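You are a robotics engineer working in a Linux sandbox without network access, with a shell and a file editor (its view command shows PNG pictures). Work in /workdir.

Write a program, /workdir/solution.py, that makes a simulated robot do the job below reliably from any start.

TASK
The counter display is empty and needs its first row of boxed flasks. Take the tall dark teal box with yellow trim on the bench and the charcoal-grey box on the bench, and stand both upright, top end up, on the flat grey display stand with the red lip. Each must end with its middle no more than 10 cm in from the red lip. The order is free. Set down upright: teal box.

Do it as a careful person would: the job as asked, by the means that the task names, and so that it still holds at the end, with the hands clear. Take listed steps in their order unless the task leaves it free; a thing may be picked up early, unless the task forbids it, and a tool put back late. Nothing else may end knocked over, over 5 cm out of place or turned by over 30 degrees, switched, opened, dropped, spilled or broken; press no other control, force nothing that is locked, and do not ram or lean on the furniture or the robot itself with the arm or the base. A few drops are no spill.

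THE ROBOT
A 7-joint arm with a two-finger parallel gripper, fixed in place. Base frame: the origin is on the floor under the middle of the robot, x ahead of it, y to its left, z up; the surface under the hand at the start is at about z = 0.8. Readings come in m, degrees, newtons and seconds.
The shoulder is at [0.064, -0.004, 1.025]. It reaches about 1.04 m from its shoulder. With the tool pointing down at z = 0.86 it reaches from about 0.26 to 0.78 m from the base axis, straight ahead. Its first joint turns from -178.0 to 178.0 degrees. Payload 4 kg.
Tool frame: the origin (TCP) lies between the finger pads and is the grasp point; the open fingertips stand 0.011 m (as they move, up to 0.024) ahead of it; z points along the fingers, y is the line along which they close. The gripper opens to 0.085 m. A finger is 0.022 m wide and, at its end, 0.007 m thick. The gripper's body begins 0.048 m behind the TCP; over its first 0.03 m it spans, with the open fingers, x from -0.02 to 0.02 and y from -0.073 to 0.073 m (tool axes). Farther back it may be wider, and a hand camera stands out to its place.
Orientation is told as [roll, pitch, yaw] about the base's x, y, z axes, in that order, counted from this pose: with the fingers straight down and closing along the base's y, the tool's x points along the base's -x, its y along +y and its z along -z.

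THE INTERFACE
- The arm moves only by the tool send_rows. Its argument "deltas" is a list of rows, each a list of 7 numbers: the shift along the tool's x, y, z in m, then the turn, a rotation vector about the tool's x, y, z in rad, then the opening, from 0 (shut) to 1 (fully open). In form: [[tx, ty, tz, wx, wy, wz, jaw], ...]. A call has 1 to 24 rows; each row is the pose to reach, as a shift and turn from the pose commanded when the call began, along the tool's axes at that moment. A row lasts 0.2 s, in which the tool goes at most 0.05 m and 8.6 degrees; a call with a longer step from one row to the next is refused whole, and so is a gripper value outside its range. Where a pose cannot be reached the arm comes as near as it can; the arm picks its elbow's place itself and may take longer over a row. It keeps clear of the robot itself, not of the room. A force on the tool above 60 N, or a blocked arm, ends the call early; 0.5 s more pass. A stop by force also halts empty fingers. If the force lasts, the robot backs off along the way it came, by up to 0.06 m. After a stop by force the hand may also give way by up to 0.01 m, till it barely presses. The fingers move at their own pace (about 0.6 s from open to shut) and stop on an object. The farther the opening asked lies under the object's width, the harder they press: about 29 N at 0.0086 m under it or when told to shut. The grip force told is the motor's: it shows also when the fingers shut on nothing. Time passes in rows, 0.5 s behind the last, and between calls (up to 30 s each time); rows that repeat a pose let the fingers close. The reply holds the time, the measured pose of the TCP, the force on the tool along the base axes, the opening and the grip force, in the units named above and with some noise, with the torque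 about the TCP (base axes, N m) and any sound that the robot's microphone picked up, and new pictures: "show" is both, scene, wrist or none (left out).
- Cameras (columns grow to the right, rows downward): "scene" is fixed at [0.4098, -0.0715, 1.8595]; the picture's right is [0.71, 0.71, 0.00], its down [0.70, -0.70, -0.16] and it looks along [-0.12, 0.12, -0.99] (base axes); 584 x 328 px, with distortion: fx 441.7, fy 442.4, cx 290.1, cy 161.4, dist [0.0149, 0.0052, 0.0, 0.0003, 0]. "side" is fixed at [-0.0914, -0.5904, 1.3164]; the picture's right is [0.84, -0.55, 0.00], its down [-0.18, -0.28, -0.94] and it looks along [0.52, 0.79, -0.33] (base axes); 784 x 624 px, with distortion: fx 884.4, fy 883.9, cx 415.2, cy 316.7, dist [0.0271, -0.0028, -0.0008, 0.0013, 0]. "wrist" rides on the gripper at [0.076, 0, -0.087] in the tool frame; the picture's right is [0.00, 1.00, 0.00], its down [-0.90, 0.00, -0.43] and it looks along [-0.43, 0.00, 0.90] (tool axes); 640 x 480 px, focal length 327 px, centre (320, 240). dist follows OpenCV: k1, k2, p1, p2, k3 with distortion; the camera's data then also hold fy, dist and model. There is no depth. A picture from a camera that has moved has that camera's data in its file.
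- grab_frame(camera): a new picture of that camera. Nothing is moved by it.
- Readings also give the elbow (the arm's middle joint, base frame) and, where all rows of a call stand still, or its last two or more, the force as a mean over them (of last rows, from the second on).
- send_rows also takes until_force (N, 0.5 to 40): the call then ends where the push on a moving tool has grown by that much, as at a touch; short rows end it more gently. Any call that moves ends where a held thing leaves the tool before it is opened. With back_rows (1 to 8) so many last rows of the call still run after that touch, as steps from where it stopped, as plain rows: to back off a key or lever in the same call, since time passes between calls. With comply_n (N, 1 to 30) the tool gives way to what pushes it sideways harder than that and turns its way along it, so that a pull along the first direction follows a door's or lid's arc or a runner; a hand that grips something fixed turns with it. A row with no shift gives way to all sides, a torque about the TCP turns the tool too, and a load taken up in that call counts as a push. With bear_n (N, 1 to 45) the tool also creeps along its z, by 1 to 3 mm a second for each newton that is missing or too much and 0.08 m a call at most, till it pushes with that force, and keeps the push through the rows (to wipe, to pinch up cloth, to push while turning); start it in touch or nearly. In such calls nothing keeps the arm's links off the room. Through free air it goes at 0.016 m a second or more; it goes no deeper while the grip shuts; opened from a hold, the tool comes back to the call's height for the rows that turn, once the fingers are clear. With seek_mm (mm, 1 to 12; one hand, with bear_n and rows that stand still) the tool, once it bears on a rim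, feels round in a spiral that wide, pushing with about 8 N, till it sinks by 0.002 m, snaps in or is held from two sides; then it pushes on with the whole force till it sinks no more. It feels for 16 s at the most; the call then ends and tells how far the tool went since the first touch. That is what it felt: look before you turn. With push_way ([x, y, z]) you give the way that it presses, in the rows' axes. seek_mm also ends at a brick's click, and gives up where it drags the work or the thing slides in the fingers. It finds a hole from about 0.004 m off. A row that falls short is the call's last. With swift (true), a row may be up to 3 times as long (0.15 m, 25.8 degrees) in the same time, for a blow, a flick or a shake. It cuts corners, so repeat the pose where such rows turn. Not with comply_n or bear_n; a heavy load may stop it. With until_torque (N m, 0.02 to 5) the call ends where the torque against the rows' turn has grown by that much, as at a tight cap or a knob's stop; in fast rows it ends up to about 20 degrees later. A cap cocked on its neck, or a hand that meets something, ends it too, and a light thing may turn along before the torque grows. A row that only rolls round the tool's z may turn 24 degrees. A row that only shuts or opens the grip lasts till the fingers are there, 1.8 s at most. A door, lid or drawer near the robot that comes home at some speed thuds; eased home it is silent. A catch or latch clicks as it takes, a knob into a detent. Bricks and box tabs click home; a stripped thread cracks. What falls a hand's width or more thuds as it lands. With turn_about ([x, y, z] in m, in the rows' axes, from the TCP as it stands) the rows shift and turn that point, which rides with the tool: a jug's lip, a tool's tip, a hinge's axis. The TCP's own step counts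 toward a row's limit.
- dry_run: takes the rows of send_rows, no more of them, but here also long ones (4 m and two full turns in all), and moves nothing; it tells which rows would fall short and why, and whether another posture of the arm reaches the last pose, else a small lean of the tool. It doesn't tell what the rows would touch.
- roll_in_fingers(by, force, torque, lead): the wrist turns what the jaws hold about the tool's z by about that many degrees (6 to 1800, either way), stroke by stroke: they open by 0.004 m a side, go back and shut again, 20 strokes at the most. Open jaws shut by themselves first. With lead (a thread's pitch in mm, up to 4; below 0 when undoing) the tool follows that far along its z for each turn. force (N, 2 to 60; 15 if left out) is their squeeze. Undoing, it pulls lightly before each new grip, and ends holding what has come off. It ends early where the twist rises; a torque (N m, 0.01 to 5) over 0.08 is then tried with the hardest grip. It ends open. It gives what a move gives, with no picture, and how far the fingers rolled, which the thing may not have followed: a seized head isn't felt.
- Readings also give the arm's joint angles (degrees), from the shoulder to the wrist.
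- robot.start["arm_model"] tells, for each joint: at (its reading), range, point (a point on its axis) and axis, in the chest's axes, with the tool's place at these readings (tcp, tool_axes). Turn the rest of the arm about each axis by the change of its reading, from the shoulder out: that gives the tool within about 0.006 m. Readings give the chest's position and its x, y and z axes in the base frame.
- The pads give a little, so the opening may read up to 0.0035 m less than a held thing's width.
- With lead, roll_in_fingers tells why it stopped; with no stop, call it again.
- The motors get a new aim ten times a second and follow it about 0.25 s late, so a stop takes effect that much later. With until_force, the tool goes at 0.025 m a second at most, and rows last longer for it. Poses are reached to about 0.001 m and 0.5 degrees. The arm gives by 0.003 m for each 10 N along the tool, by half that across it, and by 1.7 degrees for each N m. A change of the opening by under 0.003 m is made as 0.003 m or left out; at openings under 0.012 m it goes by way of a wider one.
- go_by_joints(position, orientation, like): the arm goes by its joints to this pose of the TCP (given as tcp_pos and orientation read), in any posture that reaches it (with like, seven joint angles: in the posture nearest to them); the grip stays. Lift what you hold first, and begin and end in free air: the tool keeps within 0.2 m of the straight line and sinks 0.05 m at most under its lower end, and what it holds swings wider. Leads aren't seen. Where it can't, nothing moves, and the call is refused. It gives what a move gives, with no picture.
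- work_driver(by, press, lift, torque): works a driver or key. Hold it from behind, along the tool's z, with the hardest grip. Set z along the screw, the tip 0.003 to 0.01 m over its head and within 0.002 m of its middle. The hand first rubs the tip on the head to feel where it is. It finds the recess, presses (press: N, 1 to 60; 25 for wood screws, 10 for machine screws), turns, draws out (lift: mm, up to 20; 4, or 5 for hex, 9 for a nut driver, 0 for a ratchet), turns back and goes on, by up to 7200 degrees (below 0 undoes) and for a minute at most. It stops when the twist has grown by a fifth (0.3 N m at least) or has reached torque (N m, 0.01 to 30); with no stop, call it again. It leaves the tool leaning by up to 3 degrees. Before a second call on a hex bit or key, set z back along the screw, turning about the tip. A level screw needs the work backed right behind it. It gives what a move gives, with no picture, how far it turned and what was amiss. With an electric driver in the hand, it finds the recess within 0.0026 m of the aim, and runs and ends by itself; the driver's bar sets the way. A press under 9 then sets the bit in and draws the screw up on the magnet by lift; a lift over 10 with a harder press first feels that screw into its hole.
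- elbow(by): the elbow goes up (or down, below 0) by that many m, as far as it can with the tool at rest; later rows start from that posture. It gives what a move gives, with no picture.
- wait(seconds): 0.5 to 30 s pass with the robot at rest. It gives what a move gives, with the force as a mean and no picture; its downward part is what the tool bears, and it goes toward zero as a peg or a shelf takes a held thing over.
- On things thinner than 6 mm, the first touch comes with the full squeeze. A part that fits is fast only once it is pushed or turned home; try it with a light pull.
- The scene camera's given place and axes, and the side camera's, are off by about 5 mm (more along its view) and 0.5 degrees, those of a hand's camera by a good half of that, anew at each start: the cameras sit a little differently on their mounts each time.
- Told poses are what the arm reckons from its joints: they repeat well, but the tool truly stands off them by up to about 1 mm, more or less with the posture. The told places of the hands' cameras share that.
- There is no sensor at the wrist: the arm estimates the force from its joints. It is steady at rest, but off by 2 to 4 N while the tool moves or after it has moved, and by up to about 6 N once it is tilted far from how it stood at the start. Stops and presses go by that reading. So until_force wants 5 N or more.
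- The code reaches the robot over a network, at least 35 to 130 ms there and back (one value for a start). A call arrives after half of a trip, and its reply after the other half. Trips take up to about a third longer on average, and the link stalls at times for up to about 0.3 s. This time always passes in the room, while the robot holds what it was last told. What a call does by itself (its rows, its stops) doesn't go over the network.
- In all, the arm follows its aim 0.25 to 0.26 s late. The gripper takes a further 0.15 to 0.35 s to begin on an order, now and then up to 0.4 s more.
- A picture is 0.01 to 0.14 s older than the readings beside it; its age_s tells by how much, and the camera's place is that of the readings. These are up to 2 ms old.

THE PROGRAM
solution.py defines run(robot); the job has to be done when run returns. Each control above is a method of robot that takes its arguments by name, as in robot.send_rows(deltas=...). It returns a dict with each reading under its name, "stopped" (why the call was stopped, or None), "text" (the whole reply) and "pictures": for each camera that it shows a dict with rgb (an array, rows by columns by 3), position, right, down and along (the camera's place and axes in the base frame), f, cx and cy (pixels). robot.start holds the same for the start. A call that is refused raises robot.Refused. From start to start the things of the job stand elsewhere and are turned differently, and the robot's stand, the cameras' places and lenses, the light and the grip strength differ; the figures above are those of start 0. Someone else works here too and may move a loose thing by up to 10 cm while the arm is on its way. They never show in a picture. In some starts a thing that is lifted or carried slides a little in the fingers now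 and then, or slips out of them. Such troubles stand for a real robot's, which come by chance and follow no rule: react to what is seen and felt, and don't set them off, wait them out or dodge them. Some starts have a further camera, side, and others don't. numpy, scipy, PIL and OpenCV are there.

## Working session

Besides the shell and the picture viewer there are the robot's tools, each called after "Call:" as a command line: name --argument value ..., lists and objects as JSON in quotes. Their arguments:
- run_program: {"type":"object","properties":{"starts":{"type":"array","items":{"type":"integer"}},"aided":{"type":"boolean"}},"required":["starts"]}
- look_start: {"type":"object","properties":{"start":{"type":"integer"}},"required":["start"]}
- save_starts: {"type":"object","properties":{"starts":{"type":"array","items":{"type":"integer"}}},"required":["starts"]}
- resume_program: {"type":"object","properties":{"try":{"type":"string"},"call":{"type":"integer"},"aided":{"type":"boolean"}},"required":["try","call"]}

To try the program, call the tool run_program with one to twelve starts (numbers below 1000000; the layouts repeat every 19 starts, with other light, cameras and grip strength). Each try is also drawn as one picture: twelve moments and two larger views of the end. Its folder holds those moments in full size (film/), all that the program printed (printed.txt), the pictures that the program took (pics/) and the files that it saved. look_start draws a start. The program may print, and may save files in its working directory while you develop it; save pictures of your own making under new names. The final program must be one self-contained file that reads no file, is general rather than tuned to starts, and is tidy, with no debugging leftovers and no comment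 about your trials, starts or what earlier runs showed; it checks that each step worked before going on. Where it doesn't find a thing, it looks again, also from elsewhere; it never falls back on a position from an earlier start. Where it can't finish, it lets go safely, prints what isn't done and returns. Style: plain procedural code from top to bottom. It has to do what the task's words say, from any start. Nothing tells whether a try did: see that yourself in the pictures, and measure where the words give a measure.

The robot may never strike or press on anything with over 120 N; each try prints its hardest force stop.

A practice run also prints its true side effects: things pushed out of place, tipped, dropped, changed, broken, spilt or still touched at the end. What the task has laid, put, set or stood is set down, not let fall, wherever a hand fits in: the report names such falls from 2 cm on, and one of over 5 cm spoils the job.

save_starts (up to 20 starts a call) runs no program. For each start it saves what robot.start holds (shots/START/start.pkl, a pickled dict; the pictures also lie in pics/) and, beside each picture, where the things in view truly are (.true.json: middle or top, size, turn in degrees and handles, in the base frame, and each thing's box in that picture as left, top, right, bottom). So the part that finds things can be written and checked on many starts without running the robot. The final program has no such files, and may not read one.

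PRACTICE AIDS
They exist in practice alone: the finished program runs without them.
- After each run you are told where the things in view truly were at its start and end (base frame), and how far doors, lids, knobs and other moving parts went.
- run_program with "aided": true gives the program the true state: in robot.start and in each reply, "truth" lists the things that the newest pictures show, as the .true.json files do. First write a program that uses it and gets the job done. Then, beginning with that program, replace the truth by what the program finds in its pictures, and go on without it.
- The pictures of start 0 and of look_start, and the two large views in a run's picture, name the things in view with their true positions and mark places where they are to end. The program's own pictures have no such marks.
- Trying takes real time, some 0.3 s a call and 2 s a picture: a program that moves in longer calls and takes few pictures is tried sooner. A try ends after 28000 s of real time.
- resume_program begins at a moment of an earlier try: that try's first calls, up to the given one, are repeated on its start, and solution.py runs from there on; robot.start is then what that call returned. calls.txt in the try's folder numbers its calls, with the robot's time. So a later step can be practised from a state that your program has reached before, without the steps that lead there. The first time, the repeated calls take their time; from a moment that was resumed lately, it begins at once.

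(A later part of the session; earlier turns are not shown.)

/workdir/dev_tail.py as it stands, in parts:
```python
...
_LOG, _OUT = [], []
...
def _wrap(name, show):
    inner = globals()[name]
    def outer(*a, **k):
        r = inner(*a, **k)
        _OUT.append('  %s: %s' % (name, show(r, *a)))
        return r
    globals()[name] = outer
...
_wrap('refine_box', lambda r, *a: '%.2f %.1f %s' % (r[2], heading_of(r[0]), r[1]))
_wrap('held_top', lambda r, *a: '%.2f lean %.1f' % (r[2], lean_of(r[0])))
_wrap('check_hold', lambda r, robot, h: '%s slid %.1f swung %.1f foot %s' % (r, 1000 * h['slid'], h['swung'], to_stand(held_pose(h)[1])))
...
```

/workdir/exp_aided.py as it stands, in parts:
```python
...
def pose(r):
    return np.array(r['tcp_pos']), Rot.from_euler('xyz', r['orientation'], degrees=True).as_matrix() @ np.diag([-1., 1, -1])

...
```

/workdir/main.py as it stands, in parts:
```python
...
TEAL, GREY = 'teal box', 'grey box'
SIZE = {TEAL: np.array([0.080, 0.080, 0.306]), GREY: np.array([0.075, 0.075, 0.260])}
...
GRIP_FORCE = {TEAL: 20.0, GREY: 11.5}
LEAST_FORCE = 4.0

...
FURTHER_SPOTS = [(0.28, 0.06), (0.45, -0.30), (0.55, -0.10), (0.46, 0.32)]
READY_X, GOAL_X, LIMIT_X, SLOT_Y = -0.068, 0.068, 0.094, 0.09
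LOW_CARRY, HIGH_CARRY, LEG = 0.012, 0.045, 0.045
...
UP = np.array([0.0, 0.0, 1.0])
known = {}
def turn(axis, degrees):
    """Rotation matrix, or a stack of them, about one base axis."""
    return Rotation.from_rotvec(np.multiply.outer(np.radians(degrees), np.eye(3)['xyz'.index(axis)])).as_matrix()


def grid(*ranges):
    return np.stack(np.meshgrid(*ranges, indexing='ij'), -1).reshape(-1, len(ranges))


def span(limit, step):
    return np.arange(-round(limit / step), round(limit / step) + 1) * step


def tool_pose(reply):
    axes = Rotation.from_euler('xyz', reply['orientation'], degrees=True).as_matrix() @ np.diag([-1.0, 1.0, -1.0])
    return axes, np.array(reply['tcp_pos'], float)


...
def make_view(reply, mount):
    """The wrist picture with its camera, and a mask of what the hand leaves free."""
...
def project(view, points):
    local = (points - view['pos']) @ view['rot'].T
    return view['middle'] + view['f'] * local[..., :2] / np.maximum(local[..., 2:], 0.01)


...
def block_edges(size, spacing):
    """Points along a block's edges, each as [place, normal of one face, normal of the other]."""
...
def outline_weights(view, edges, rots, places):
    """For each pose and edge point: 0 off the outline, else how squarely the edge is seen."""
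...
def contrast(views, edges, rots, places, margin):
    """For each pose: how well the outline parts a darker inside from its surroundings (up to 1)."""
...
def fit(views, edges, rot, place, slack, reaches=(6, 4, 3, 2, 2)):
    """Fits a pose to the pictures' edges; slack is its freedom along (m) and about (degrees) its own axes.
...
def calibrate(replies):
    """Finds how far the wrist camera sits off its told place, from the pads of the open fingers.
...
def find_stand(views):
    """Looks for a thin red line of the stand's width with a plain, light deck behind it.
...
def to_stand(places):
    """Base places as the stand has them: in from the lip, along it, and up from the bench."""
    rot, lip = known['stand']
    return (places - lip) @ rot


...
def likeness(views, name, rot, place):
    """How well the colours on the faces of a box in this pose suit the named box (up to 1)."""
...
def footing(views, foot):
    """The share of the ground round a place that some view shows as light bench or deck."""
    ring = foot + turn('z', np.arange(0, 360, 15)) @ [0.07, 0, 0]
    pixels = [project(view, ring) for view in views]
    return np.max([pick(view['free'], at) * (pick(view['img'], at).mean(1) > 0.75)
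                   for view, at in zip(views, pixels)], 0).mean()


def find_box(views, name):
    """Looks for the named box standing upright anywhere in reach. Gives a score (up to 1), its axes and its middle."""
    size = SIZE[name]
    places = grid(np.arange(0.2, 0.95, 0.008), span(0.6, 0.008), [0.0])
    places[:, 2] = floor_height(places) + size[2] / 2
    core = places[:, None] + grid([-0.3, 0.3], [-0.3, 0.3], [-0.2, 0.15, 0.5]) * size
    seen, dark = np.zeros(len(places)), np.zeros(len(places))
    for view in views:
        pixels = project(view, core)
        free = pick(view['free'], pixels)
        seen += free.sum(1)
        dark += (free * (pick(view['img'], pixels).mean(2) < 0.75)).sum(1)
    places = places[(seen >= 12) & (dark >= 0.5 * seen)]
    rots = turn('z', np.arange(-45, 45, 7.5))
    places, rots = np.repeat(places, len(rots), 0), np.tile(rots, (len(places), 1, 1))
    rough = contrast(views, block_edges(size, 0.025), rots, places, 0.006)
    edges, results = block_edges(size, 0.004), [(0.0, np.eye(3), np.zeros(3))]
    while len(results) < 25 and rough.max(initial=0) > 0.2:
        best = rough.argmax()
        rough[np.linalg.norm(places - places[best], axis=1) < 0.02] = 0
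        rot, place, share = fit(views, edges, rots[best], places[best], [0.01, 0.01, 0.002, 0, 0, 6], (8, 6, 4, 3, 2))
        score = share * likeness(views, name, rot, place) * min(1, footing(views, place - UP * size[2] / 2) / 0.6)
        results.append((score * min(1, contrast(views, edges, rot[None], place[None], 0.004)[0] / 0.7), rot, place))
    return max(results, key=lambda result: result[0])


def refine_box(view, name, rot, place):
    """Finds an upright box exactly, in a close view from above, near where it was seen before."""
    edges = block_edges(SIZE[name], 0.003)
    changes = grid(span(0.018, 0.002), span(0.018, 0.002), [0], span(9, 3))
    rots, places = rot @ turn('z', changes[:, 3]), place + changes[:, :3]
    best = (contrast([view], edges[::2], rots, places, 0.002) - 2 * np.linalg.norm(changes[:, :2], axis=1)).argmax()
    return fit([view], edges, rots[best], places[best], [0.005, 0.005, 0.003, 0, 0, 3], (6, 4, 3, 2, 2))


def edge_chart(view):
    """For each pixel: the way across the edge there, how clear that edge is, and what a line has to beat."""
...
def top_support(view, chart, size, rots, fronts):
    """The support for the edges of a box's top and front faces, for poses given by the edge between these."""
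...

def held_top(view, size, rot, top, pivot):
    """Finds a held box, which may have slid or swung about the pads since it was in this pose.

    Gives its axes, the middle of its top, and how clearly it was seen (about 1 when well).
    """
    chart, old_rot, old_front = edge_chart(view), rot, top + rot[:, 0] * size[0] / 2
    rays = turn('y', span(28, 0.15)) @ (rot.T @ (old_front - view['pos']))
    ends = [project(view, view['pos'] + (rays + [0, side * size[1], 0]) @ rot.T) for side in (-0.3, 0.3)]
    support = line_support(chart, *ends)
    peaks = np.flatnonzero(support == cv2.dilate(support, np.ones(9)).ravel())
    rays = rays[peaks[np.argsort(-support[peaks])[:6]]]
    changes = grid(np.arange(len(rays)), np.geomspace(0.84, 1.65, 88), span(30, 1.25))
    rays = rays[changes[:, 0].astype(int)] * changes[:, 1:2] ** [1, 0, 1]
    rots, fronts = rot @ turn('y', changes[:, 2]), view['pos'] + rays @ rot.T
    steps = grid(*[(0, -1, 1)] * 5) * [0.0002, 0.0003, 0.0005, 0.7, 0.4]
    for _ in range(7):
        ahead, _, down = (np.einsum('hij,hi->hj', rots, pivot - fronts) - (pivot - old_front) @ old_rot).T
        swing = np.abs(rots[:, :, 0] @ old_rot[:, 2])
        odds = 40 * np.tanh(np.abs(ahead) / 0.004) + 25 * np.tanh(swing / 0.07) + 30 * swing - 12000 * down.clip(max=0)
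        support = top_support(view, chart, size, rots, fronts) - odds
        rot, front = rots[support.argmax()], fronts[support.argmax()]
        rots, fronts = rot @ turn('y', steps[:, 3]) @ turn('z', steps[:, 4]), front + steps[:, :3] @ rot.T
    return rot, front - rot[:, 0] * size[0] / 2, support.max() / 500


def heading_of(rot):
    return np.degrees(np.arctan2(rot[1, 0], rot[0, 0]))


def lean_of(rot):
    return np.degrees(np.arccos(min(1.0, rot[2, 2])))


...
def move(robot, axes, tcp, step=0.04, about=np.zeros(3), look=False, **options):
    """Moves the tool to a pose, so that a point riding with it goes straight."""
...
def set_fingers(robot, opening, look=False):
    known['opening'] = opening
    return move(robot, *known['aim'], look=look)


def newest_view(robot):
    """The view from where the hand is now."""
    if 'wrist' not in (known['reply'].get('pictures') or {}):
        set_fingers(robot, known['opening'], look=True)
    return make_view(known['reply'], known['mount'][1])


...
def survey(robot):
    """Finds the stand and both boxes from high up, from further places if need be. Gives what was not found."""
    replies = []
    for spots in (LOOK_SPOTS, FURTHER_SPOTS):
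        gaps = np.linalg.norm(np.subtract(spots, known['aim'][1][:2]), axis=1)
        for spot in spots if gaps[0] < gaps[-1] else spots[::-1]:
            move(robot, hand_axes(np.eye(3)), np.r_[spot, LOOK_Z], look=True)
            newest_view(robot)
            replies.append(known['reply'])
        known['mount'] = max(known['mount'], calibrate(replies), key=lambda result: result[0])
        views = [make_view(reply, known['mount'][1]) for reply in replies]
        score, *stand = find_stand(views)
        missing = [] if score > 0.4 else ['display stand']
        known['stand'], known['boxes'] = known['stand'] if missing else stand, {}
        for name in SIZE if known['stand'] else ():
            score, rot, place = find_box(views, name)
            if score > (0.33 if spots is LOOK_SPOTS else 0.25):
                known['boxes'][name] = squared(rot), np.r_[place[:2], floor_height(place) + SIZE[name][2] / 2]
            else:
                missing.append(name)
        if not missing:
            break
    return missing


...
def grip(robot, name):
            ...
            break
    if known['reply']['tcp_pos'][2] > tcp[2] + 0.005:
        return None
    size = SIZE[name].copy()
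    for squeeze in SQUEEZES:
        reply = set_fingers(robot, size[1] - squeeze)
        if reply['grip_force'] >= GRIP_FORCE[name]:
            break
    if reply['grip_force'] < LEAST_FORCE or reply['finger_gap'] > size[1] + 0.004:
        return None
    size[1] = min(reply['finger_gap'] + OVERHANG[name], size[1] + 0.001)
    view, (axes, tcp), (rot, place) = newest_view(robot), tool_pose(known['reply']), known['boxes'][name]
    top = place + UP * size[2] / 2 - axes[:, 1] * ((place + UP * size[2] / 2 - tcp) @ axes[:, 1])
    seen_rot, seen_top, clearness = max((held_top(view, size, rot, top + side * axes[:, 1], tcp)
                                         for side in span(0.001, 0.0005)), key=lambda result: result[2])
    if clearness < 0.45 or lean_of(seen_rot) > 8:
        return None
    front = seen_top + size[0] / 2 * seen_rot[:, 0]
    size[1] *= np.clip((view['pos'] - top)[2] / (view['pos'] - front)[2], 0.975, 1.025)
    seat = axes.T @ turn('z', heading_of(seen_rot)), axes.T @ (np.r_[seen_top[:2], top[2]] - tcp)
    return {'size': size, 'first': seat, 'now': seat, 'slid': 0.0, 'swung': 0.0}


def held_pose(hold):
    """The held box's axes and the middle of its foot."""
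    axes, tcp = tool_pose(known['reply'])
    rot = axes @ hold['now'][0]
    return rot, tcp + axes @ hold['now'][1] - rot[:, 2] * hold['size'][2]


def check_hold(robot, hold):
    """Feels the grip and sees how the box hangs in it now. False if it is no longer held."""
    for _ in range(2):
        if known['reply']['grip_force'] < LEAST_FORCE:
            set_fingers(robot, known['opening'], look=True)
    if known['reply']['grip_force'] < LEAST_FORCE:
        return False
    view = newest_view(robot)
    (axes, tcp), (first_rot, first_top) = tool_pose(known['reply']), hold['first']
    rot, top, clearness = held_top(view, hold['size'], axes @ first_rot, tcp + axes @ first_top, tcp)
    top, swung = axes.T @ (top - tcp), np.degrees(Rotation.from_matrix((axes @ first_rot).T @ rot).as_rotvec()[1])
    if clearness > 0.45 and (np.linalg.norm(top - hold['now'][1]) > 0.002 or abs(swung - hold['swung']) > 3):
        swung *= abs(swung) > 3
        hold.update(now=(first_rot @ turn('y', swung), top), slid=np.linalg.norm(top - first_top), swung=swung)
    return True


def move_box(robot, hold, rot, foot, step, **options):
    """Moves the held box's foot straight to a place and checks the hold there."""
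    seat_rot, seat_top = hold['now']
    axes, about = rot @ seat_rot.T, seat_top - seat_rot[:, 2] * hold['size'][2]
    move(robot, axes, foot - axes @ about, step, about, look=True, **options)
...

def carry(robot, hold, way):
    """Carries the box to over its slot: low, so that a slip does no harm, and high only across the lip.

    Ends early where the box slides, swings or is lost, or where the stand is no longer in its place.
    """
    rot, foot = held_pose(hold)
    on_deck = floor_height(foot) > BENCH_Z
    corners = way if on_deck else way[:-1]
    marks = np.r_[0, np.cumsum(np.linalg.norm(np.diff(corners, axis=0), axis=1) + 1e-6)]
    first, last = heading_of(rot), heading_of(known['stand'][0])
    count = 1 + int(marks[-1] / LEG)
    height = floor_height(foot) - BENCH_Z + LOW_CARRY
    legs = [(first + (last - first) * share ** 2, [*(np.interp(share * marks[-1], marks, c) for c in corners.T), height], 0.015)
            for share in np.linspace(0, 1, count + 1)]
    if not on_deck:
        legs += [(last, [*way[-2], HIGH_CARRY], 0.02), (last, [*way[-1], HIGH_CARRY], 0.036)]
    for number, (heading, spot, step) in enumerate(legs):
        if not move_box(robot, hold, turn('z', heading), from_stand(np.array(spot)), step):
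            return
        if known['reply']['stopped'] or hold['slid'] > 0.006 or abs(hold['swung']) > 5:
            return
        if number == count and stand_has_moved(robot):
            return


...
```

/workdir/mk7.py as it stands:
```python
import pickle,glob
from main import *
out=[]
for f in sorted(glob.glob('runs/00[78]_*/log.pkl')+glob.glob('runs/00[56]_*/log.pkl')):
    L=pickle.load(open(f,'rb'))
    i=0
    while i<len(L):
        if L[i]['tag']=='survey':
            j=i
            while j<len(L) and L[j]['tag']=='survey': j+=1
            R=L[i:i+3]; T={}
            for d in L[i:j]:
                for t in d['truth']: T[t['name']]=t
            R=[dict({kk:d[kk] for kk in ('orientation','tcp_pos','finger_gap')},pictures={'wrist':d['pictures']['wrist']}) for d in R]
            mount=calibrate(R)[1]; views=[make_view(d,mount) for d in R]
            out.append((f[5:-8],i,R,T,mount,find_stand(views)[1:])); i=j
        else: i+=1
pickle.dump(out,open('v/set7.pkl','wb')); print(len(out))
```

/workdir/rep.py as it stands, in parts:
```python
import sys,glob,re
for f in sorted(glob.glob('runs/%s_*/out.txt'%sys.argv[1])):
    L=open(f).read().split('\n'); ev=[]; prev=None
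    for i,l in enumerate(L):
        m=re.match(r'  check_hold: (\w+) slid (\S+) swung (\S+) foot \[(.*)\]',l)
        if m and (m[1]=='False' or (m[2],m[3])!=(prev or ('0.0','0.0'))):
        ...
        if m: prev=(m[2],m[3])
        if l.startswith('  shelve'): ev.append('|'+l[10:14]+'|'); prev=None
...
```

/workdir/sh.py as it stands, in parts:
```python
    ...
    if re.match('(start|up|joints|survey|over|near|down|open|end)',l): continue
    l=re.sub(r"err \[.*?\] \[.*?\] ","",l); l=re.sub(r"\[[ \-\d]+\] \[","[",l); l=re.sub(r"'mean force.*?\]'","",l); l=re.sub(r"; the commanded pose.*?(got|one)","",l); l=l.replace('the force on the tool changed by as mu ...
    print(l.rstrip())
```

```bash
cd /workdir && python - <<'E'
s=open('/workdir/main.py').read()
def rep(a,b):
    global s
    assert s.count(a)==1,a
    s=s.replace(a,b)
a=s.index('def held_top('); b=s.index("    rays = turn('y', span(28, 0.15))")
s=s[:a]+'''def find_held(view, chart, size, rot, front, pivot):
    """Finds a held box, which may have slid or swung about the pads since it was in this pose.

    Gives its axes, the middle of its top's front edge, and the support for that pose.
    """
    old_rot, old_front = rot, front
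'''+s[b:]
rep("return rot, front - rot[:, 0] * size[0] / 2, support.max() / 500","return rot, front, support.max()")
a=s.index("    view, (axes, tcp), (rot, place) = newest_view"); b=s.index("def carry(")
s=s[:a]+'''    view, (axes, tcp), (rot, place) = newest_view(robot), tool_pose(known['reply']), known['boxes'][name]
    chart, front = edge_chart(view), place + rot @ (size * [0.5, 0, 0.5])
    front -= axes[:, 1] * ((front - tcp) @ axes[:, 1])
    rot, seen, support = max((find_held(view, chart, size, rot, front + side * axes[:, 1], tcp)
                              for side in span(0.001, 0.0005)), key=lambda result: result[2])
    if support < LEAST_SUPPORT or lean_of(rot) > 8:
        return None
    scale = np.clip((front - view['pos'])[2] / (seen - view['pos'])[2], 0.975, 1.025)
    size[1] *= scale
    seat = axes.T @ turn('z', heading_of(rot)), axes.T @ (view['pos'] + scale * (seen - view['pos']) - tcp)
    return {'size': size, 'first': seat, 'now': seat, 'support': support, 'slid': 0.0, 'swung': 0.0}


def foot_in_hand(hold):
    rot, front = hold['now']
    return front - rot @ (hold['size'] * [0.5, 0, 1])


def held_pose(hold):
    """The held box's axes and the middle of its foot."""
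    axes, tcp = tool_pose(known['reply'])
    return axes @ hold['now'][0], tcp + axes @ foot_in_hand(hold)


def is_holding():
    return known['reply']['grip_force'] >= LEAST_FORCE


def check_hold(robot, hold):
    """Feels the grip and sees how the box hangs in it now. False if it is no longer held."""
    for _ in range(2):
        if not is_holding():
            set_fingers(robot, known['opening'], look=True)
    if not is_holding():
        return False
    view, (axes, tcp), size = newest_view(robot), tool_pose(known['reply']), hold['size']
    chart, (rot, front), (first_rot, first_front) = edge_chart(view), hold['now'], hold['first']
    if top_support(view, chart, size, (axes @ rot)[None], (tcp + axes @ front)[None])[0] > 0.65 * hold['support']:
        return True
    rot, seen, support = find_held(view, chart, size, axes @ first_rot, tcp + axes @ first_front, tcp)
    seen, swung = axes.T @ (seen - tcp), np.degrees(Rotation.from_matrix((axes @ first_rot).T @ rot).as_rotvec()[1])
    if support > LEAST_SUPPORT and (np.linalg.norm(seen - front) > 0.002 or abs(swung - hold['swung']) > 6):
        swung *= abs(swung) > 4
        hold.update(now=(first_rot @ turn('y', swung), seen), support=support, swung=swung,
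                    slid=np.linalg.norm(seen - first_front))
    return True


def move_box(robot, hold, rot, foot, step, **options):
    """Moves the held box's foot straight to a place and checks the hold there."""
    axes, about = rot @ hold['now'][0].T, foot_in_hand(hold)
    move(robot, axes, foot - axes @ about, step, about, look=True, **options)
    return check_hold(robot, hold)


def stand_has_moved(robot):
    score, _, lip = find_stand([newest_view(robot)])
    return score > 0.6 and (np.abs(to_stand(lip)[:2]) > [0.015, 0.04]).any()


'''+s[b:]
rep("        if known['reply']['grip_force'] < LEAST_FORCE:\n            return False\n        rot, foot","        if not is_holding():\n            return False\n        rot, foot")
rep("if reply['grip_force'] < LEAST_FORCE or reply['finger_gap']","if not is_holding() or reply['finger_gap']")
rep("LEAST_FORCE = 4.0","LEAST_FORCE, LEAST_SUPPORT = 4.0, 220")
rep("hold['slid'] > 0.006 or abs(hold['swung']) > 5","hold['slid'] > 0.006 or hold['swung']")
rep("-0.068, 0.068, 0.094","-0.068, 0.070, 0.094")
open('/workdir/main.py','w').write(s)
t=open('/workdir/dev_tail.py').read()
t=t.replace("_wrap('held_top', lambda r, *a: '%.2f lean %.1f' % (r[2], lean_of(r[0])))","_wrap('find_held', lambda r, *a: '%.2f lean %.1f' % (r[2] / 500, lean_of(r[0])))")
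open('/workdir/dev_tail.py','w').write(t)
t=open('/workdir/rep.py').read().replace('held_top','find_held'); open('/workdir/rep.py','w').write(t)
E
sed -i "s/glob.glob('runs\/00\[56\]_\*\/log.pkl'))/glob.glob('runs\/00[56]_*\/log.pkl')+glob.glob('runs\/012_*\/log.pkl'))/" mk7.py; python mk7.py; cat > t20.py <<'E'
import pickle,time
from main import *
from multiprocessing import Pool
S=pickle.load(open('v/set7.pkl','rb'))
def job(j):
    n,i,R,T,mount,stand=S[j]
    known['stand']=stand; views=[make_view(d,mount) for d in R]; o=[]
    for name,tn in ((TEAL,'flask box'),(GREY,'sipper box')):
        if tn not in T or T[tn]['tilt']>3: continue
        t0=time.time(); s,rot,place=find_box(views,name); dt=time.time()-t0
        e=np.linalg.norm((place-T[tn]['centre'])[:2]); dy=(heading_of(rot)-T[tn]['yaw']+45)%90-45
        o.append((n,i,name,s,1000*e,dy,dt,T[tn]['centre']))
    return o
E=sum(Pool(2).map(job,range(len(S))),[])
for e in E:
    if e[3]<0.42 or e[4]>7 or abs(e[5])>4: print('%s %d %s score %.2f err %.0f yaw %.1f %.1fs'%e[:7],e[7])
print(len(E),np.percentile([e[3] for e in E],[0,5,50]),np.mean([e[6] for e in E]))
E
OMP_NUM_THREADS=1 python t20.py
```

```text
110
005_start105 1 teal box score 0.41 err 3 yaw -0.5 1.0s [0.48, 0.25, 0.953]
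005_start99 1 grey box score 0.35 err 0 yaw -0.2 1.5s [0.304, 0.182, 0.93]
006_start108 1 grey box score 0.39 err 2 yaw 0.5 1.4s [0.397, 0.152, 0.93]
008_start10 25 teal box score 0.34 err 1 yaw -1.1 1.5s [0.655, 0.239, 0.975]
008_start23 1 teal box score 0.41 err 2 yaw -0.4 1.3s [0.43, 0.2, 0.953]
012_start21 12 teal box score 0.31 err 4 yaw -8.6 1.1s [0.703, 0.241, 0.975]
012_start21 29 teal box score 0.33 err 4 yaw -8.6 1.0s [0.703, 0.241, 0.975]
012_start23 12 teal box score 0.36 err 3 yaw -1.7 1.6s [0.605, 0.188, 0.975]
012_start47 13 teal box score 0.26 err 11 yaw -18.5 1.3s [0.684, 0.137, 0.975]
012_start47 29 teal box score 0.28 err 11 yaw -37.5 1.4s [0.684, 0.137, 0.975]
219 [0.26367117 0.43004138 0.67541661] 1.2301801938444512
```

```bash
cd /workdir && cat > t21.py <<'E'
import pickle,time,sys
from main import *
S=pickle.load(open('v/set7.pkl','rb'))
rows=[]
for n,i,R,T,mount,stand in S:
    if (n,i) not in (('012_start47',13),('012_start21',12)): continue
    known['stand']=stand; views=[make_view(d,mount) for d in R]
    name,tn=TEAL,'flask box'; size=SIZE[name]; edges=block_edges(size,0.004)
    s,r,p=find_box(views,name)
    rot,place,share=fit(views,edges,turn('z',T[tn]['yaw']),np.array(T[tn]['centre']),[0.01,0.01,0.002,0,0,6],(8,6,4,3,2))
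    c=(share,likeness(views,name,rot,place),min(1,footing(views,place-UP*size[2]/2)/0.6),min(1,contrast(views,edges,rot[None],place[None],0.004)[0]/0.7))
    print(n,s,c,'rough true',contrast(views,block_edges(size,0.025),rot[None],place[None],0.006),'found',contrast(views,block_edges(size,0.025),r[None],p[None],0.006))
    ims=[]
    for v,d in zip(views,R):
        im=d['pictures']['wrist']['rgb'][:,:,::-1].copy()
        for (a,b),col in (((r,p),(0,0,255)),):
            w=outline_weights(v,edges,a[None],b[None])[0]
            for q in project(v,edges[w>0,0]@a.T+b): cv2.circle(im,(int(q[0]),int(q[1])),1,col,-1)
        ims.append(cv2.resize(im,(560,420),interpolation=cv2.INTER_AREA))
    rows.append(np.hstack(ims))
cv2.imwrite('v/a.png',np.vstack(rows))
E
python t21.py
```

```text
012_start21 0.30772387130206497 (np.float64(0.7881187817070665), 1.0, 1, np.float64(0.8034479561094542)) rough true [0.52842818] found [0.65572164]
012_start47 0.26367116700975307 (np.float64(0.6858666307397032), 1.0, np.float64(0.9027777777777778), np.float64(0.7474832447010963)) rough true [0.52757939] found [0.42826662]
```

View /workdir/v/a.png

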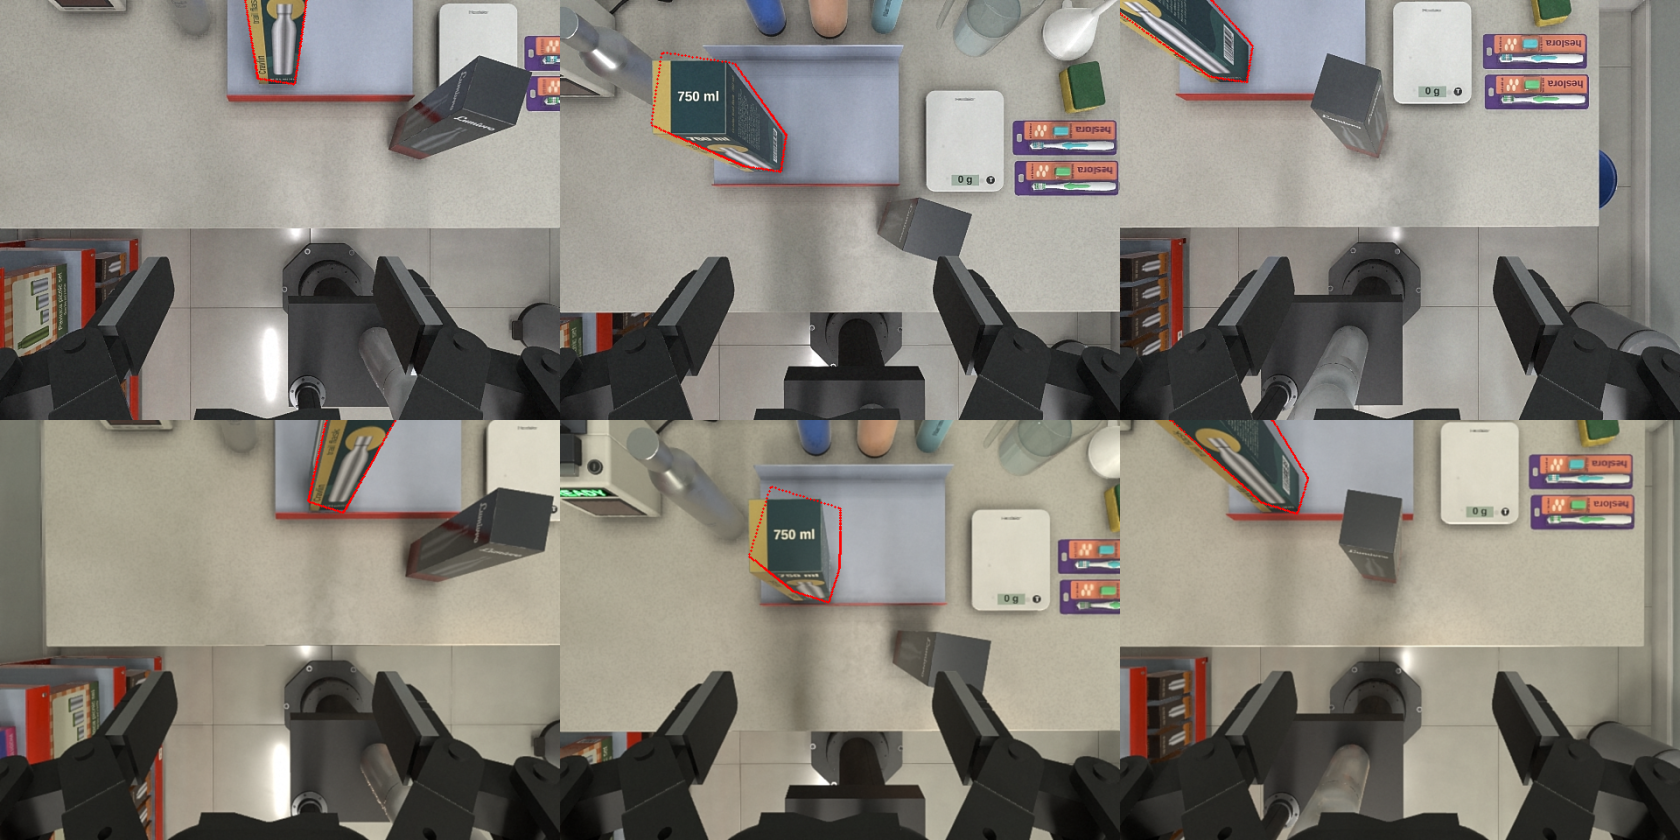

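```bash
cd /workdir && python - <<'E'
s=open('/workdir/main.py').read()
a=s.index("    edges, results = block_edges(size, 0.004), [(0.0"); b=s.index("def refine_box")
s=s[:a]+'''    results = [(0.0, np.eye(3), np.zeros(3))]
    while len(results) < 25 and rough.max(initial=0) > 0.2:
        best = rough.argmax()
        rough[np.linalg.norm(places - places[best], axis=1) < 0.02] = 0
        results.append(judge_box(views, name, rots[best], places[best]))
    _, rot, place = best_of(results)
    for change in grid([-0.005, 0.005], [-0.005, 0.005], [0], np.arange(-40, 50, 10)):
        results.append(judge_box(views, name, rot @ turn('z', change[3]), place + change[:3]))
    return best_of(results)


'''+s[b:]
s=s.replace("def find_box(views, name):",'''def judge_box(views, name, rot, place):
    """Fits the named box, upright, from this pose on. Gives a score (up to 1), its axes and its middle."""
    size, edges = SIZE[name], block_edges(SIZE[name], 0.004)
    rot, place, share = fit(views, edges, rot, place, [0.01, 0.01, 0.002, 0, 0, 6], (8, 6, 4, 3, 2))
    score = share * likeness(views, name, rot, place) * min(1, footing(views, place - UP * size[2] / 2) / 0.6)
    return score * min(1, contrast(views, edges, rot[None], place[None], 0.004)[0] / 0.7), rot, place


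def find_box(views, name):''')
s=s.replace("def tool_pose(reply):",'''def best_of(results):
    return max(results, key=lambda result: result[0])


def tool_pose(reply):''')
s=s.replace("max(known['mount'], calibrate(replies), key=lambda result: result[0])","best_of([known['mount'], calibrate(replies)])")
s=s.replace("Gives its axes, the middle of its top's front edge, and the support for that pose.","Gives the support for its pose, its axes, and the middle of its top's front edge.")
s=s.replace("return rot, front, support.max()","return support.max(), rot, front")
s=s.replace('''    rot, seen, support = max((find_held(view, chart, size, rot, front + side * axes[:, 1], tcp)
                              for side in span(0.001, 0.0005)), key=lambda result: result[2])''','''    support, rot, seen = best_of(find_held(view, chart, size, rot, front + side * axes[:, 1], tcp)
                                 for side in span(0.001, 0.0005))''')
s=s.replace("rot, seen, support = find_held(","support, rot, seen = find_held(")
open('/workdir/main.py','w').write(s)
t=open('/workdir/dev_tail.py').read()
t=t.replace("(r[2] / 500, lean_of(r[0]))","(r[0] / 500, lean_of(r[1]))")
open('/workdir/dev_tail.py','w').write(t)
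E
OMP_NUM_THREADS=1 python t20.py
```

```text
005_start105 1 teal box score 0.41 err 3 yaw -0.4 2.4s [0.48, 0.25, 0.953]
005_start99 1 grey box score 0.35 err 0 yaw -0.4 2.0s [0.304, 0.182, 0.93]
006_start108 1 grey box score 0.39 err 2 yaw 0.6 2.4s [0.397, 0.152, 0.93]
008_start10 25 teal box score 0.37 err 3 yaw -4.5 2.5s [0.655, 0.239, 0.975]
012_start23 12 teal box score 0.38 err 3 yaw -3.1 2.5s [0.605, 0.188, 0.975]
012_start47 29 teal box score 0.41 err 2 yaw -0.1 2.1s [0.684, 0.137, 0.975]
219 [0.35256171 0.46607689 0.68520281] 2.2063500402180574
```

```bash
cd /workdir && cat > dev_snag.py <<'E'

_carry = carry
_seen = set()
def carry(robot, hold, way):
    global HIGH_CARRY
    key = round(hold['size'][2], 2)
    rng = np.random.default_rng(int(1e4 * robot.start['tcp_pos'][0]) + int(100 * key))
    HIGH_CARRY = 0.045 if key in _seen else rng.uniform(0.022, 0.034)
    _OUT.append('  high %.3f' % HIGH_CARRY)
    _seen.add(key)
    _carry(robot, hold, way)
E
cat main.py dev_tail.py dev_snag.py > solution.py; python -c "import solution"
```

```text
(no output)
```

Call:
run_program --starts '[0,2,3,4,7,11,17,18]' --aided true

```text
start 0: the program ran to its end; ended at 169 s after 82 calls; force stops 0; side effects: none; picture: runs/013_start0/film.png
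truly, at the start (base frame, m): flask box middle [0.43, 0.2, 0.953], turned -90.0 degrees; front of the counter display stand top [0.583, 0.1, 0.821], turned 0.0 degrees; sipper box middle [0.291, -0.09, 0.93], turned -135.0 degrees; middle front flask box lid middle [0.426, 0.2, 1.106], turned to -0.0 degrees (shut 0.0, open 170.0); flask cap middle [0.715, 0.375, 1.069], turned -90.0 degrees; steel flask middle [0.715, 0.375, 0.939], turned -90.0 degrees
truly, at the end (base frame, m): flask box middle [0.606, 0.186, 0.975], turned -89.0 degrees; front of the counter display stand top [0.583, 0.1, 0.821], turned 0.0 degrees; sipper box middle [0.605, 0.008, 0.952], turned -89.0 degrees; middle front flask box lid middle [0.602, 0.186, 1.128], turned to -0.0 degrees (shut 0.0, open 170.0)
truly, parts that move: middle front flask box lid turns from 0 (shut) to 170 (open) degrees: -0 at the start, -0 to -0 on the way, -0 at the end; print key slides from 0 (shut) to 2 (open) mm: -0 at the start, -0 to -0 on the way, -0 at the end; kitchen scale tare button slides from 0 (shut) to 2 (open) mm: -0 at the start, -0 to -0 on the way, -0 at the end
The teal box stands upright on the stand, 7.5 cm in from the lip.
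The grey box stands upright on the stand, 7.4 cm in from the lip.

start 2: the program ran to its end; ended at 270 s after 101 calls; force stops 0; side effects: none; picture: runs/013_start2/film.png
truly, at the start (base frame, m): flask box middle [0.53, 0.25, 0.953], turned -90.0 degrees; front of the counter display stand top [0.683, 0.15, 0.821], turned 0.0 degrees; sipper box middle [0.55, -0.052, 0.93], turned -18.0 degrees; middle front flask box lid middle [0.526, 0.25, 1.106], turned to -0.0 degrees (shut 0.0, open 170.0)
truly, at the end (base frame, m): flask box middle [0.69, 0.241, 0.975], turned -89.0 degrees; front of the counter display stand top [0.683, 0.15, 0.821], turned 0.0 degrees; sipper box middle [0.705, 0.063, 0.952], turned 0.0 degrees
truly, parts that move: middle front flask box lid turns from 0 (shut) to 170 (open) degrees: -0 at the start, -0 to -0 on the way, -0 at the end; print key slides from 0 (shut) to 2 (open) mm: -0 at the start, -0 to -0 on the way, -0 at the end; kitchen scale tare button slides from 0 (shut) to 2 (open) mm: -0 at the start, -0 to -0 on the way, -0 at the end
The teal box stands upright on the stand, 5.6 cm in from the lip.
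The grey box stands upright on the stand, 7.1 cm in from the lip.

start 3: the program ran to its end; ended at 175 s after 77 calls; force stops 0; side effects: upper box tipped; upper box was dropped, not set down; picture: runs/013_start3/film.png
truly, at the start (base frame, m): flask box middle [0.48, 0.2, 0.953], turned -90.0 degrees; front of the counter display stand top [0.633, 0.1, 0.821], turned 0.0 degrees; sipper box middle [0.45, -0.128, 0.93], turned -78.0 degrees; middle front flask box lid middle [0.476, 0.2, 1.106], turned to -0.0 degrees (shut 0.0, open 170.0)
truly, at the end (base frame, m): flask box middle [0.661, 0.193, 0.975], turned -89.0 degrees; front of the counter display stand top [0.634, 0.1, 0.821], turned 0.0 degrees; sipper box middle [0.726, 0.014, 0.859], turned -90.0 degrees; middle front flask box lid middle [0.657, 0.193, 1.128], turned to -0.0 degrees (shut 0.0, open 170.0)
truly, parts that move: middle front flask box lid turns from 0 (shut) to 170 (open) degrees: -0 at the start, -0 to 0.3 on the way, -0 at the end; kitchen scale tare button slides from 0 (shut) to 2 (open) mm: -0 at the start, -0 to -0 on the way, -0 at the end
Not done: the grey box was not found.
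The teal box stands upright on the stand, 7.4 cm in from the lip.

start 4: the program ran to its end; ended at 175 s after 79 calls; force stops 0; side effects: none; picture: runs/013_start4/film.png
truly, at the start (base frame, m): flask box middle [0.43, 0.2, 0.953], turned -90.0 degrees; front of the counter display stand top [0.583, 0.1, 0.821], turned 0.0 degrees; sipper box middle [0.304, 0.182, 0.93], turned 49.0 degrees; middle front flask box lid middle [0.426, 0.2, 1.106], turned to -0.0 degrees (shut 0.0, open 170.0)
truly, at the end (base frame, m): flask box middle [0.602, 0.193, 0.975], turned -90.0 degrees; front of the counter display stand top [0.583, 0.1, 0.821], turned 0.0 degrees; sipper box middle [0.604, 0.014, 0.952], turned 90.0 degrees; middle front flask box lid middle [0.598, 0.193, 1.128], turned to -0.0 degrees (shut 0.0, open 170.0)
truly, parts that move: middle front flask box lid turns from 0 (shut) to 170 (open) degrees: -0 at the start, -0 to 0.1 on the way, -0 at the end; print key slides from 0 (shut) to 2 (open) mm: -0 at the start, -0 to -0 on the way, -0 at the end; kitchen scale tare button slides from 0 (shut) to 2 (open) mm: -0 at the start, -0 to -0 on the way, -0 at the end
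The teal box stands upright on the stand, 6.9 cm in from the lip.
The grey box stands upright on the stand, 7.2 cm in from the lip.

start 7: the program ran to its end; ended at 173 s after 77 calls; force stops 0; side effects: none; picture: runs/013_start7/film.png
truly, at the start (base frame, m): flask box middle [0.43, 0.25, 0.953], turned -90.0 degrees; front of the counter display stand top [0.583, 0.15, 0.821], turned 0.0 degrees; sipper box middle [0.434, -0.099, 0.93], turned 79.0 degrees; middle front flask box lid middle [0.426, 0.25, 1.106], turned to -0.0 degrees (shut 0.0, open 170.0)
truly, at the end (base frame, m): flask box middle [0.603, 0.24, 0.975], turned -90.0 degrees; front of the counter display stand top [0.583, 0.15, 0.821], turned 0.0 degrees; sipper box middle [0.604, 0.062, 0.952], turned 90.0 degrees
truly, parts that move: middle front flask box lid turns from 0 (shut) to 170 (open) degrees: -0 at the start, -0 to 0.2 on the way, -0 at the end; kitchen scale tare button slides from 0 (shut) to 2 (open) mm: -0 at the start, -0 to -0 on the way, -0 at the end
The teal box stands upright on the stand, 7.0 cm in from the lip.
The grey box stands upright on the stand, 7.2 cm in from the lip.

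start 11: the program ran to its end; ended at 175 s after 76 calls; force stops 0; side effects: none; picture: runs/013_start11/film.png
truly, at the start (base frame, m): flask box middle [0.48, 0.15, 0.953], turned -90.0 degrees; front of the counter display stand top [0.633, 0.05, 0.821], turned 0.0 degrees; sipper box middle [0.383, -0.118, 0.93], turned 78.0 degrees; middle front flask box lid middle [0.476, 0.15, 1.106], turned to -0.0 degrees (shut 0.0, open 170.0)
truly, at the end (base frame, m): flask box middle [0.654, 0.135, 0.975], turned -90.0 degrees; front of the counter display stand top [0.634, 0.05, 0.821], turned 0.0 degrees; sipper box middle [0.655, -0.04, 0.952], turned 90.0 degrees; middle front flask box lid middle [0.65, 0.135, 1.128], turned to -0.0 degrees (shut 0.0, open 170.0)
truly, parts that move: middle front flask box lid turns from 0 (shut) to 170 (open) degrees: -0 at the start, -0 to -0 on the way, -0 at the end; kitchen scale tare button slides from 0 (shut) to 2 (open) mm: -0 at the start, -0 to -0 on the way, -0 at the end
The teal box stands upright on the stand, 7.2 cm in from the lip.
The grey box stands upright on the stand, 7.3 cm in from the lip.

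start 17: the program ran to its end; ended at 162 s after 75 calls; force stops 0; side effects: none; picture: runs/013_start17/film.png
truly, at the start (base frame, m): flask box middle [0.43, 0.2, 0.953], turned -90.0 degrees; front of the counter display stand top [0.583, 0.1, 0.821], turned 0.0 degrees; sipper box middle [0.328, -0.092, 0.93], turned -15.0 degrees; middle front flask box lid middle [0.426, 0.2, 1.106], turned to -0.0 degrees (shut 0.0, open 170.0)
truly, at the end (base frame, m): flask box middle [0.608, 0.191, 0.975], turned -90.0 degrees; front of the counter display stand top [0.584, 0.1, 0.821], turned 0.0 degrees; sipper box middle [0.609, 0.017, 0.952], turned 0.0 degrees; middle front flask box lid middle [0.604, 0.191, 1.128], turned to -0.0 degrees (shut 0.0, open 170.0)
truly, parts that move: middle front flask box lid turns from 0 (shut) to 170 (open) degrees: -0 at the start, -0 to -0 on the way, -0 at the end; print key slides from 0 (shut) to 2 (open) mm: -0 at the start, -0 to -0 on the way, -0 at the end; kitchen scale tare button slides from 0 (shut) to 2 (open) mm: -0 at the start, -0 to -0 on the way, -0 at the end
The teal box stands upright on the stand, 7.4 cm in from the lip.
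The grey box stands upright on the stand, 7.6 cm in from the lip.

start 18: the program ran to its end; ended at 130 s after 59 calls; force stops 0; side effects: none; picture: runs/013_start18/film.png
truly, at the start (base frame, m): flask box middle [0.48, 0.2, 0.953], turned -90.0 degrees; front of the counter display stand top [0.633, 0.1, 0.821], turned 0.0 degrees; sipper box middle [0.367, 0.052, 0.93], turned 151.0 degrees; middle front flask box lid middle [0.476, 0.2, 1.106], turned to -0.0 degrees (shut 0.0, open 170.0)
truly, at the end (base frame, m): flask box middle [0.65, 0.188, 0.975], turned -90.0 degrees; front of the counter display stand top [0.633, 0.1, 0.821], turned 0.0 degrees; sipper box middle [0.658, 0.006, 0.952], turned 180.0 degrees; middle front flask box lid middle [0.646, 0.188, 1.128], turned to -0.0 degrees (shut 0.0, open 170.0)
truly, parts that move: middle front flask box lid turns from 0 (shut) to 170 (open) degrees: -0 at the start, -0 to -0 on the way, -0 at the end; print key slides from 0 (shut) to 2 (open) mm: -0 at the start, -0 to -0 on the way, -0 at the end; kitchen scale tare button slides from 0 (shut) to 2 (open) mm: -0 at the start, -0 to -0 on the way, -0 at the end
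The teal box stands upright on the stand, 6.8 cm in from the lip.
The grey box stands upright on the stand, 7.5 cm in from the lip.
```

```bash
cd /workdir && python rep.py 013; for s in 3 2; do echo == $s; grep -v "calibrate\|find_stand\|survey\|refine_box\|line_up\|^- grip\|find_box" runs/013_start$s/out.txt | awk '/ grip /{g=1} /carry/{g=0} !(g&&/find_held/)' | cut -c1-215 | sed 's/stopped in row/ST/; s/the force on the tool changed by as much as was aske/F/' > v/o$s.txt; done; tail -32 v/o3.txt
```

```text
013_start0 teal 0.46 grey 0.49 ref 0.48 held 0.66  s20.1 w18.8 @x-37 z37 |teal| |teal|  s23.4 w23.0 @x-30 z44 |grey| |grey|
013_start11 teal 0.62 grey 0.66 ref 0.71 held 0.77  s20.2 w17.3 @x-35 z39 |teal| |teal|  s25.4 w25.7 @x-41 z42 |grey| |grey|
013_start17 teal 0.52 grey 0.54 ref 0.53 held 0.65  s19.6 w18.8 @x-40 z42 |teal| |teal|  s26.1 w23.8 @x-34 z45 |grey| |grey|
013_start18 teal 0.43 grey 0.59 ref 0.66 held 0.68 |teal|  s26.8 w25.0 @x-36 z38 |grey| |grey|
013_start2 teal 0.29 grey 0.73 ref 0.78 held 0.69  s20.5 w19.1 @x-38 z33 |teal|  s18.7 w5.0 @x42 z33 |teal|  s11.2 w-0.0 @x-67 z0 |grey|  s11.6 w-0.0 @x-68 z1 |grey| |grey|
013_start3 teal 0.50 grey 0.13 ref 0.61 held 0.61  s20.6 w16.8 @x-32 z31 |teal|  s15.6 w0.0 @x-58 z-2 |teal| |teal|  s19.5 w6.2 @x38 z17  s23.5 w8.7 @x51 z22 |grey|
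013_start4 teal 0.42 grey 0.34 ref 0.60 held 0.69  s22.0 w20.5 @x-41 z37 |teal| |teal|  s23.4 w25.0 @x-38 z41 |grey| |grey|
013_start7 teal 0.52 grey 0.56 ref 0.75 held 0.79  s17.9 w19.0 @x-35 z47 |teal| |teal|  s23.3 w25.1 @x-37 z43 |grey| |grey|
== 3
== 2
29 carry 103.7 [0.6669,0.1937,1.1302] F [-1.0,0.4,-3.9] 0.0788 40.6  [([0.659,0.194,0.997],0),([0.45,-0.128,0.93],0)]
  check_hold: True slid 0.0 swung 0.0 foot [0.0703 0.0898 0.0447]
30 set_down 106.3 [0.6673,0.1935,1.1079] F [-0.7,0.1,-2.1] 0.0788 41.4 ['ST 8: F'] [([0.66,0.193,0.975],0),([0.45,-0.128,0.93],0)]
  check_hold: True slid 0.0 swung 0.0 foot [0.0712 0.0897 0.0224]
- rise 107.5 [0.6673,0.1934,1.108] F [-1.4,0.2,-0.3] 0.0851 0.0  
- rise 109.4 [0.6665,0.193,1.2198] F [-1.3,0.5,0.0] 0.0851 0.1  
  shelve: teal box
36 grip 131.1 [0.4538,-0.1266,1.0383] F [-1.7,0.2,0.1] 0.0733 16.8  [([0.661,0.193,0.975],0),([0.45,-0.128,0.93],0)]
  high 0.030
37 carry 133.2 [0.4538,-0.1263,1.0495] F [-1.6,0.6,-3.3] 0.0733 16.0  [([0.661,0.193,0.975],0),([0.45,-0.127,0.941],0)]
  check_hold: True slid 0.0 swung 0.0 foot [-0.1363 -0.2316  0.0112]
38 carry 134.7 [0.4717,-0.091,1.0493] F [-0.2,-0.5,-2.8] 0.0733 15.7  [([0.661,0.193,0.975],0),([0.468,-0.092,0.941],0)]
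  check_hold: True slid 0.0 swung 0.0 foot [-0.1181 -0.1958  0.011 ]
39 carry 136.1 [0.4887,-0.0555,1.05] F [-1.6,0.9,-2.6] 0.0733 16.3  [([0.661,0.193,0.975],0),([0.485,-0.056,0.942],0)]
  check_hold: True slid 0.0 swung 0.0 foot [-0.1014 -0.1606  0.0117]
40 carry 137.5 [0.5058,-0.0209,1.049] F [-1.6,0.3,-3.4] 0.0733 16.2  [([0.661,0.193,0.975],0),([0.502,-0.021,0.941],0)]
  check_hold: True slid 0.0 swung 0.0 foot [-0.0832 -0.1252  0.0107]
41 carry 138.9 [0.5231,0.0142,1.05] F [-0.3,-0.6,-2.7] 0.0733 16.3  [([0.661,0.193,0.975],0),([0.519,0.014,0.942],0)]
  check_hold: True slid 0.0 swung 0.0 foot [-0.0663 -0.0902  0.0117]
42 carry 140.9 [0.5221,0.0136,1.0681] F [-0.6,-0.7,-4.2] 0.0733 16.8  [([0.661,0.193,0.975],0),([0.519,0.014,0.96],0)]
  check_hold: True slid 0.0 swung 0.0 foot [-0.0673 -0.0907  0.0298]
43 carry 143.0 [0.6599,0.0141,1.0685] F [-4.1,0.3,-1.7] 0.0739 19.0  [([0.661,0.193,0.975],0),([0.603,0.015,0.962],26)]
  find_held: 0.61 lean 6.9
  check_hold: True slid 19.5 swung 6.2 foot [ 0.0379 -0.0904  0.0168]
44 set_down 144.6 [0.6514,0.0137,1.0824] F [-1.2,0.8,-2.5] 0.0733 16.3  [([0.661,0.193,0.975],0),([0.604,0.014,0.97],21)]
  check_hold: True slid 19.5 swung 6.2 foot [ 0.0616 -0.0907  0.0282]
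45 set_down 146.1 [0.6527,0.0141,1.0784] F [-1.3,1.4,-1.9] 0.0733 16.8 ['ST 4: F'] [([0.661,0.193,0.975],0),([0.605,0.015,0.966],21)]
  find_held: 0.67 lean 2.4
  check_hold: True slid 23.5 swung 8.7 foot [ 0.0507 -0.0903  0.022 ]
- rise 147.7 [0.6529,0.0142,1.0785] F [-1.2,1.5,0.1] 0.0851 0.1  
- rise 150.0 [0.6525,0.0148,1.2203] F [-0.4,0.0,-0.6] 0.0851 0.0  
  shelve: grey box
```

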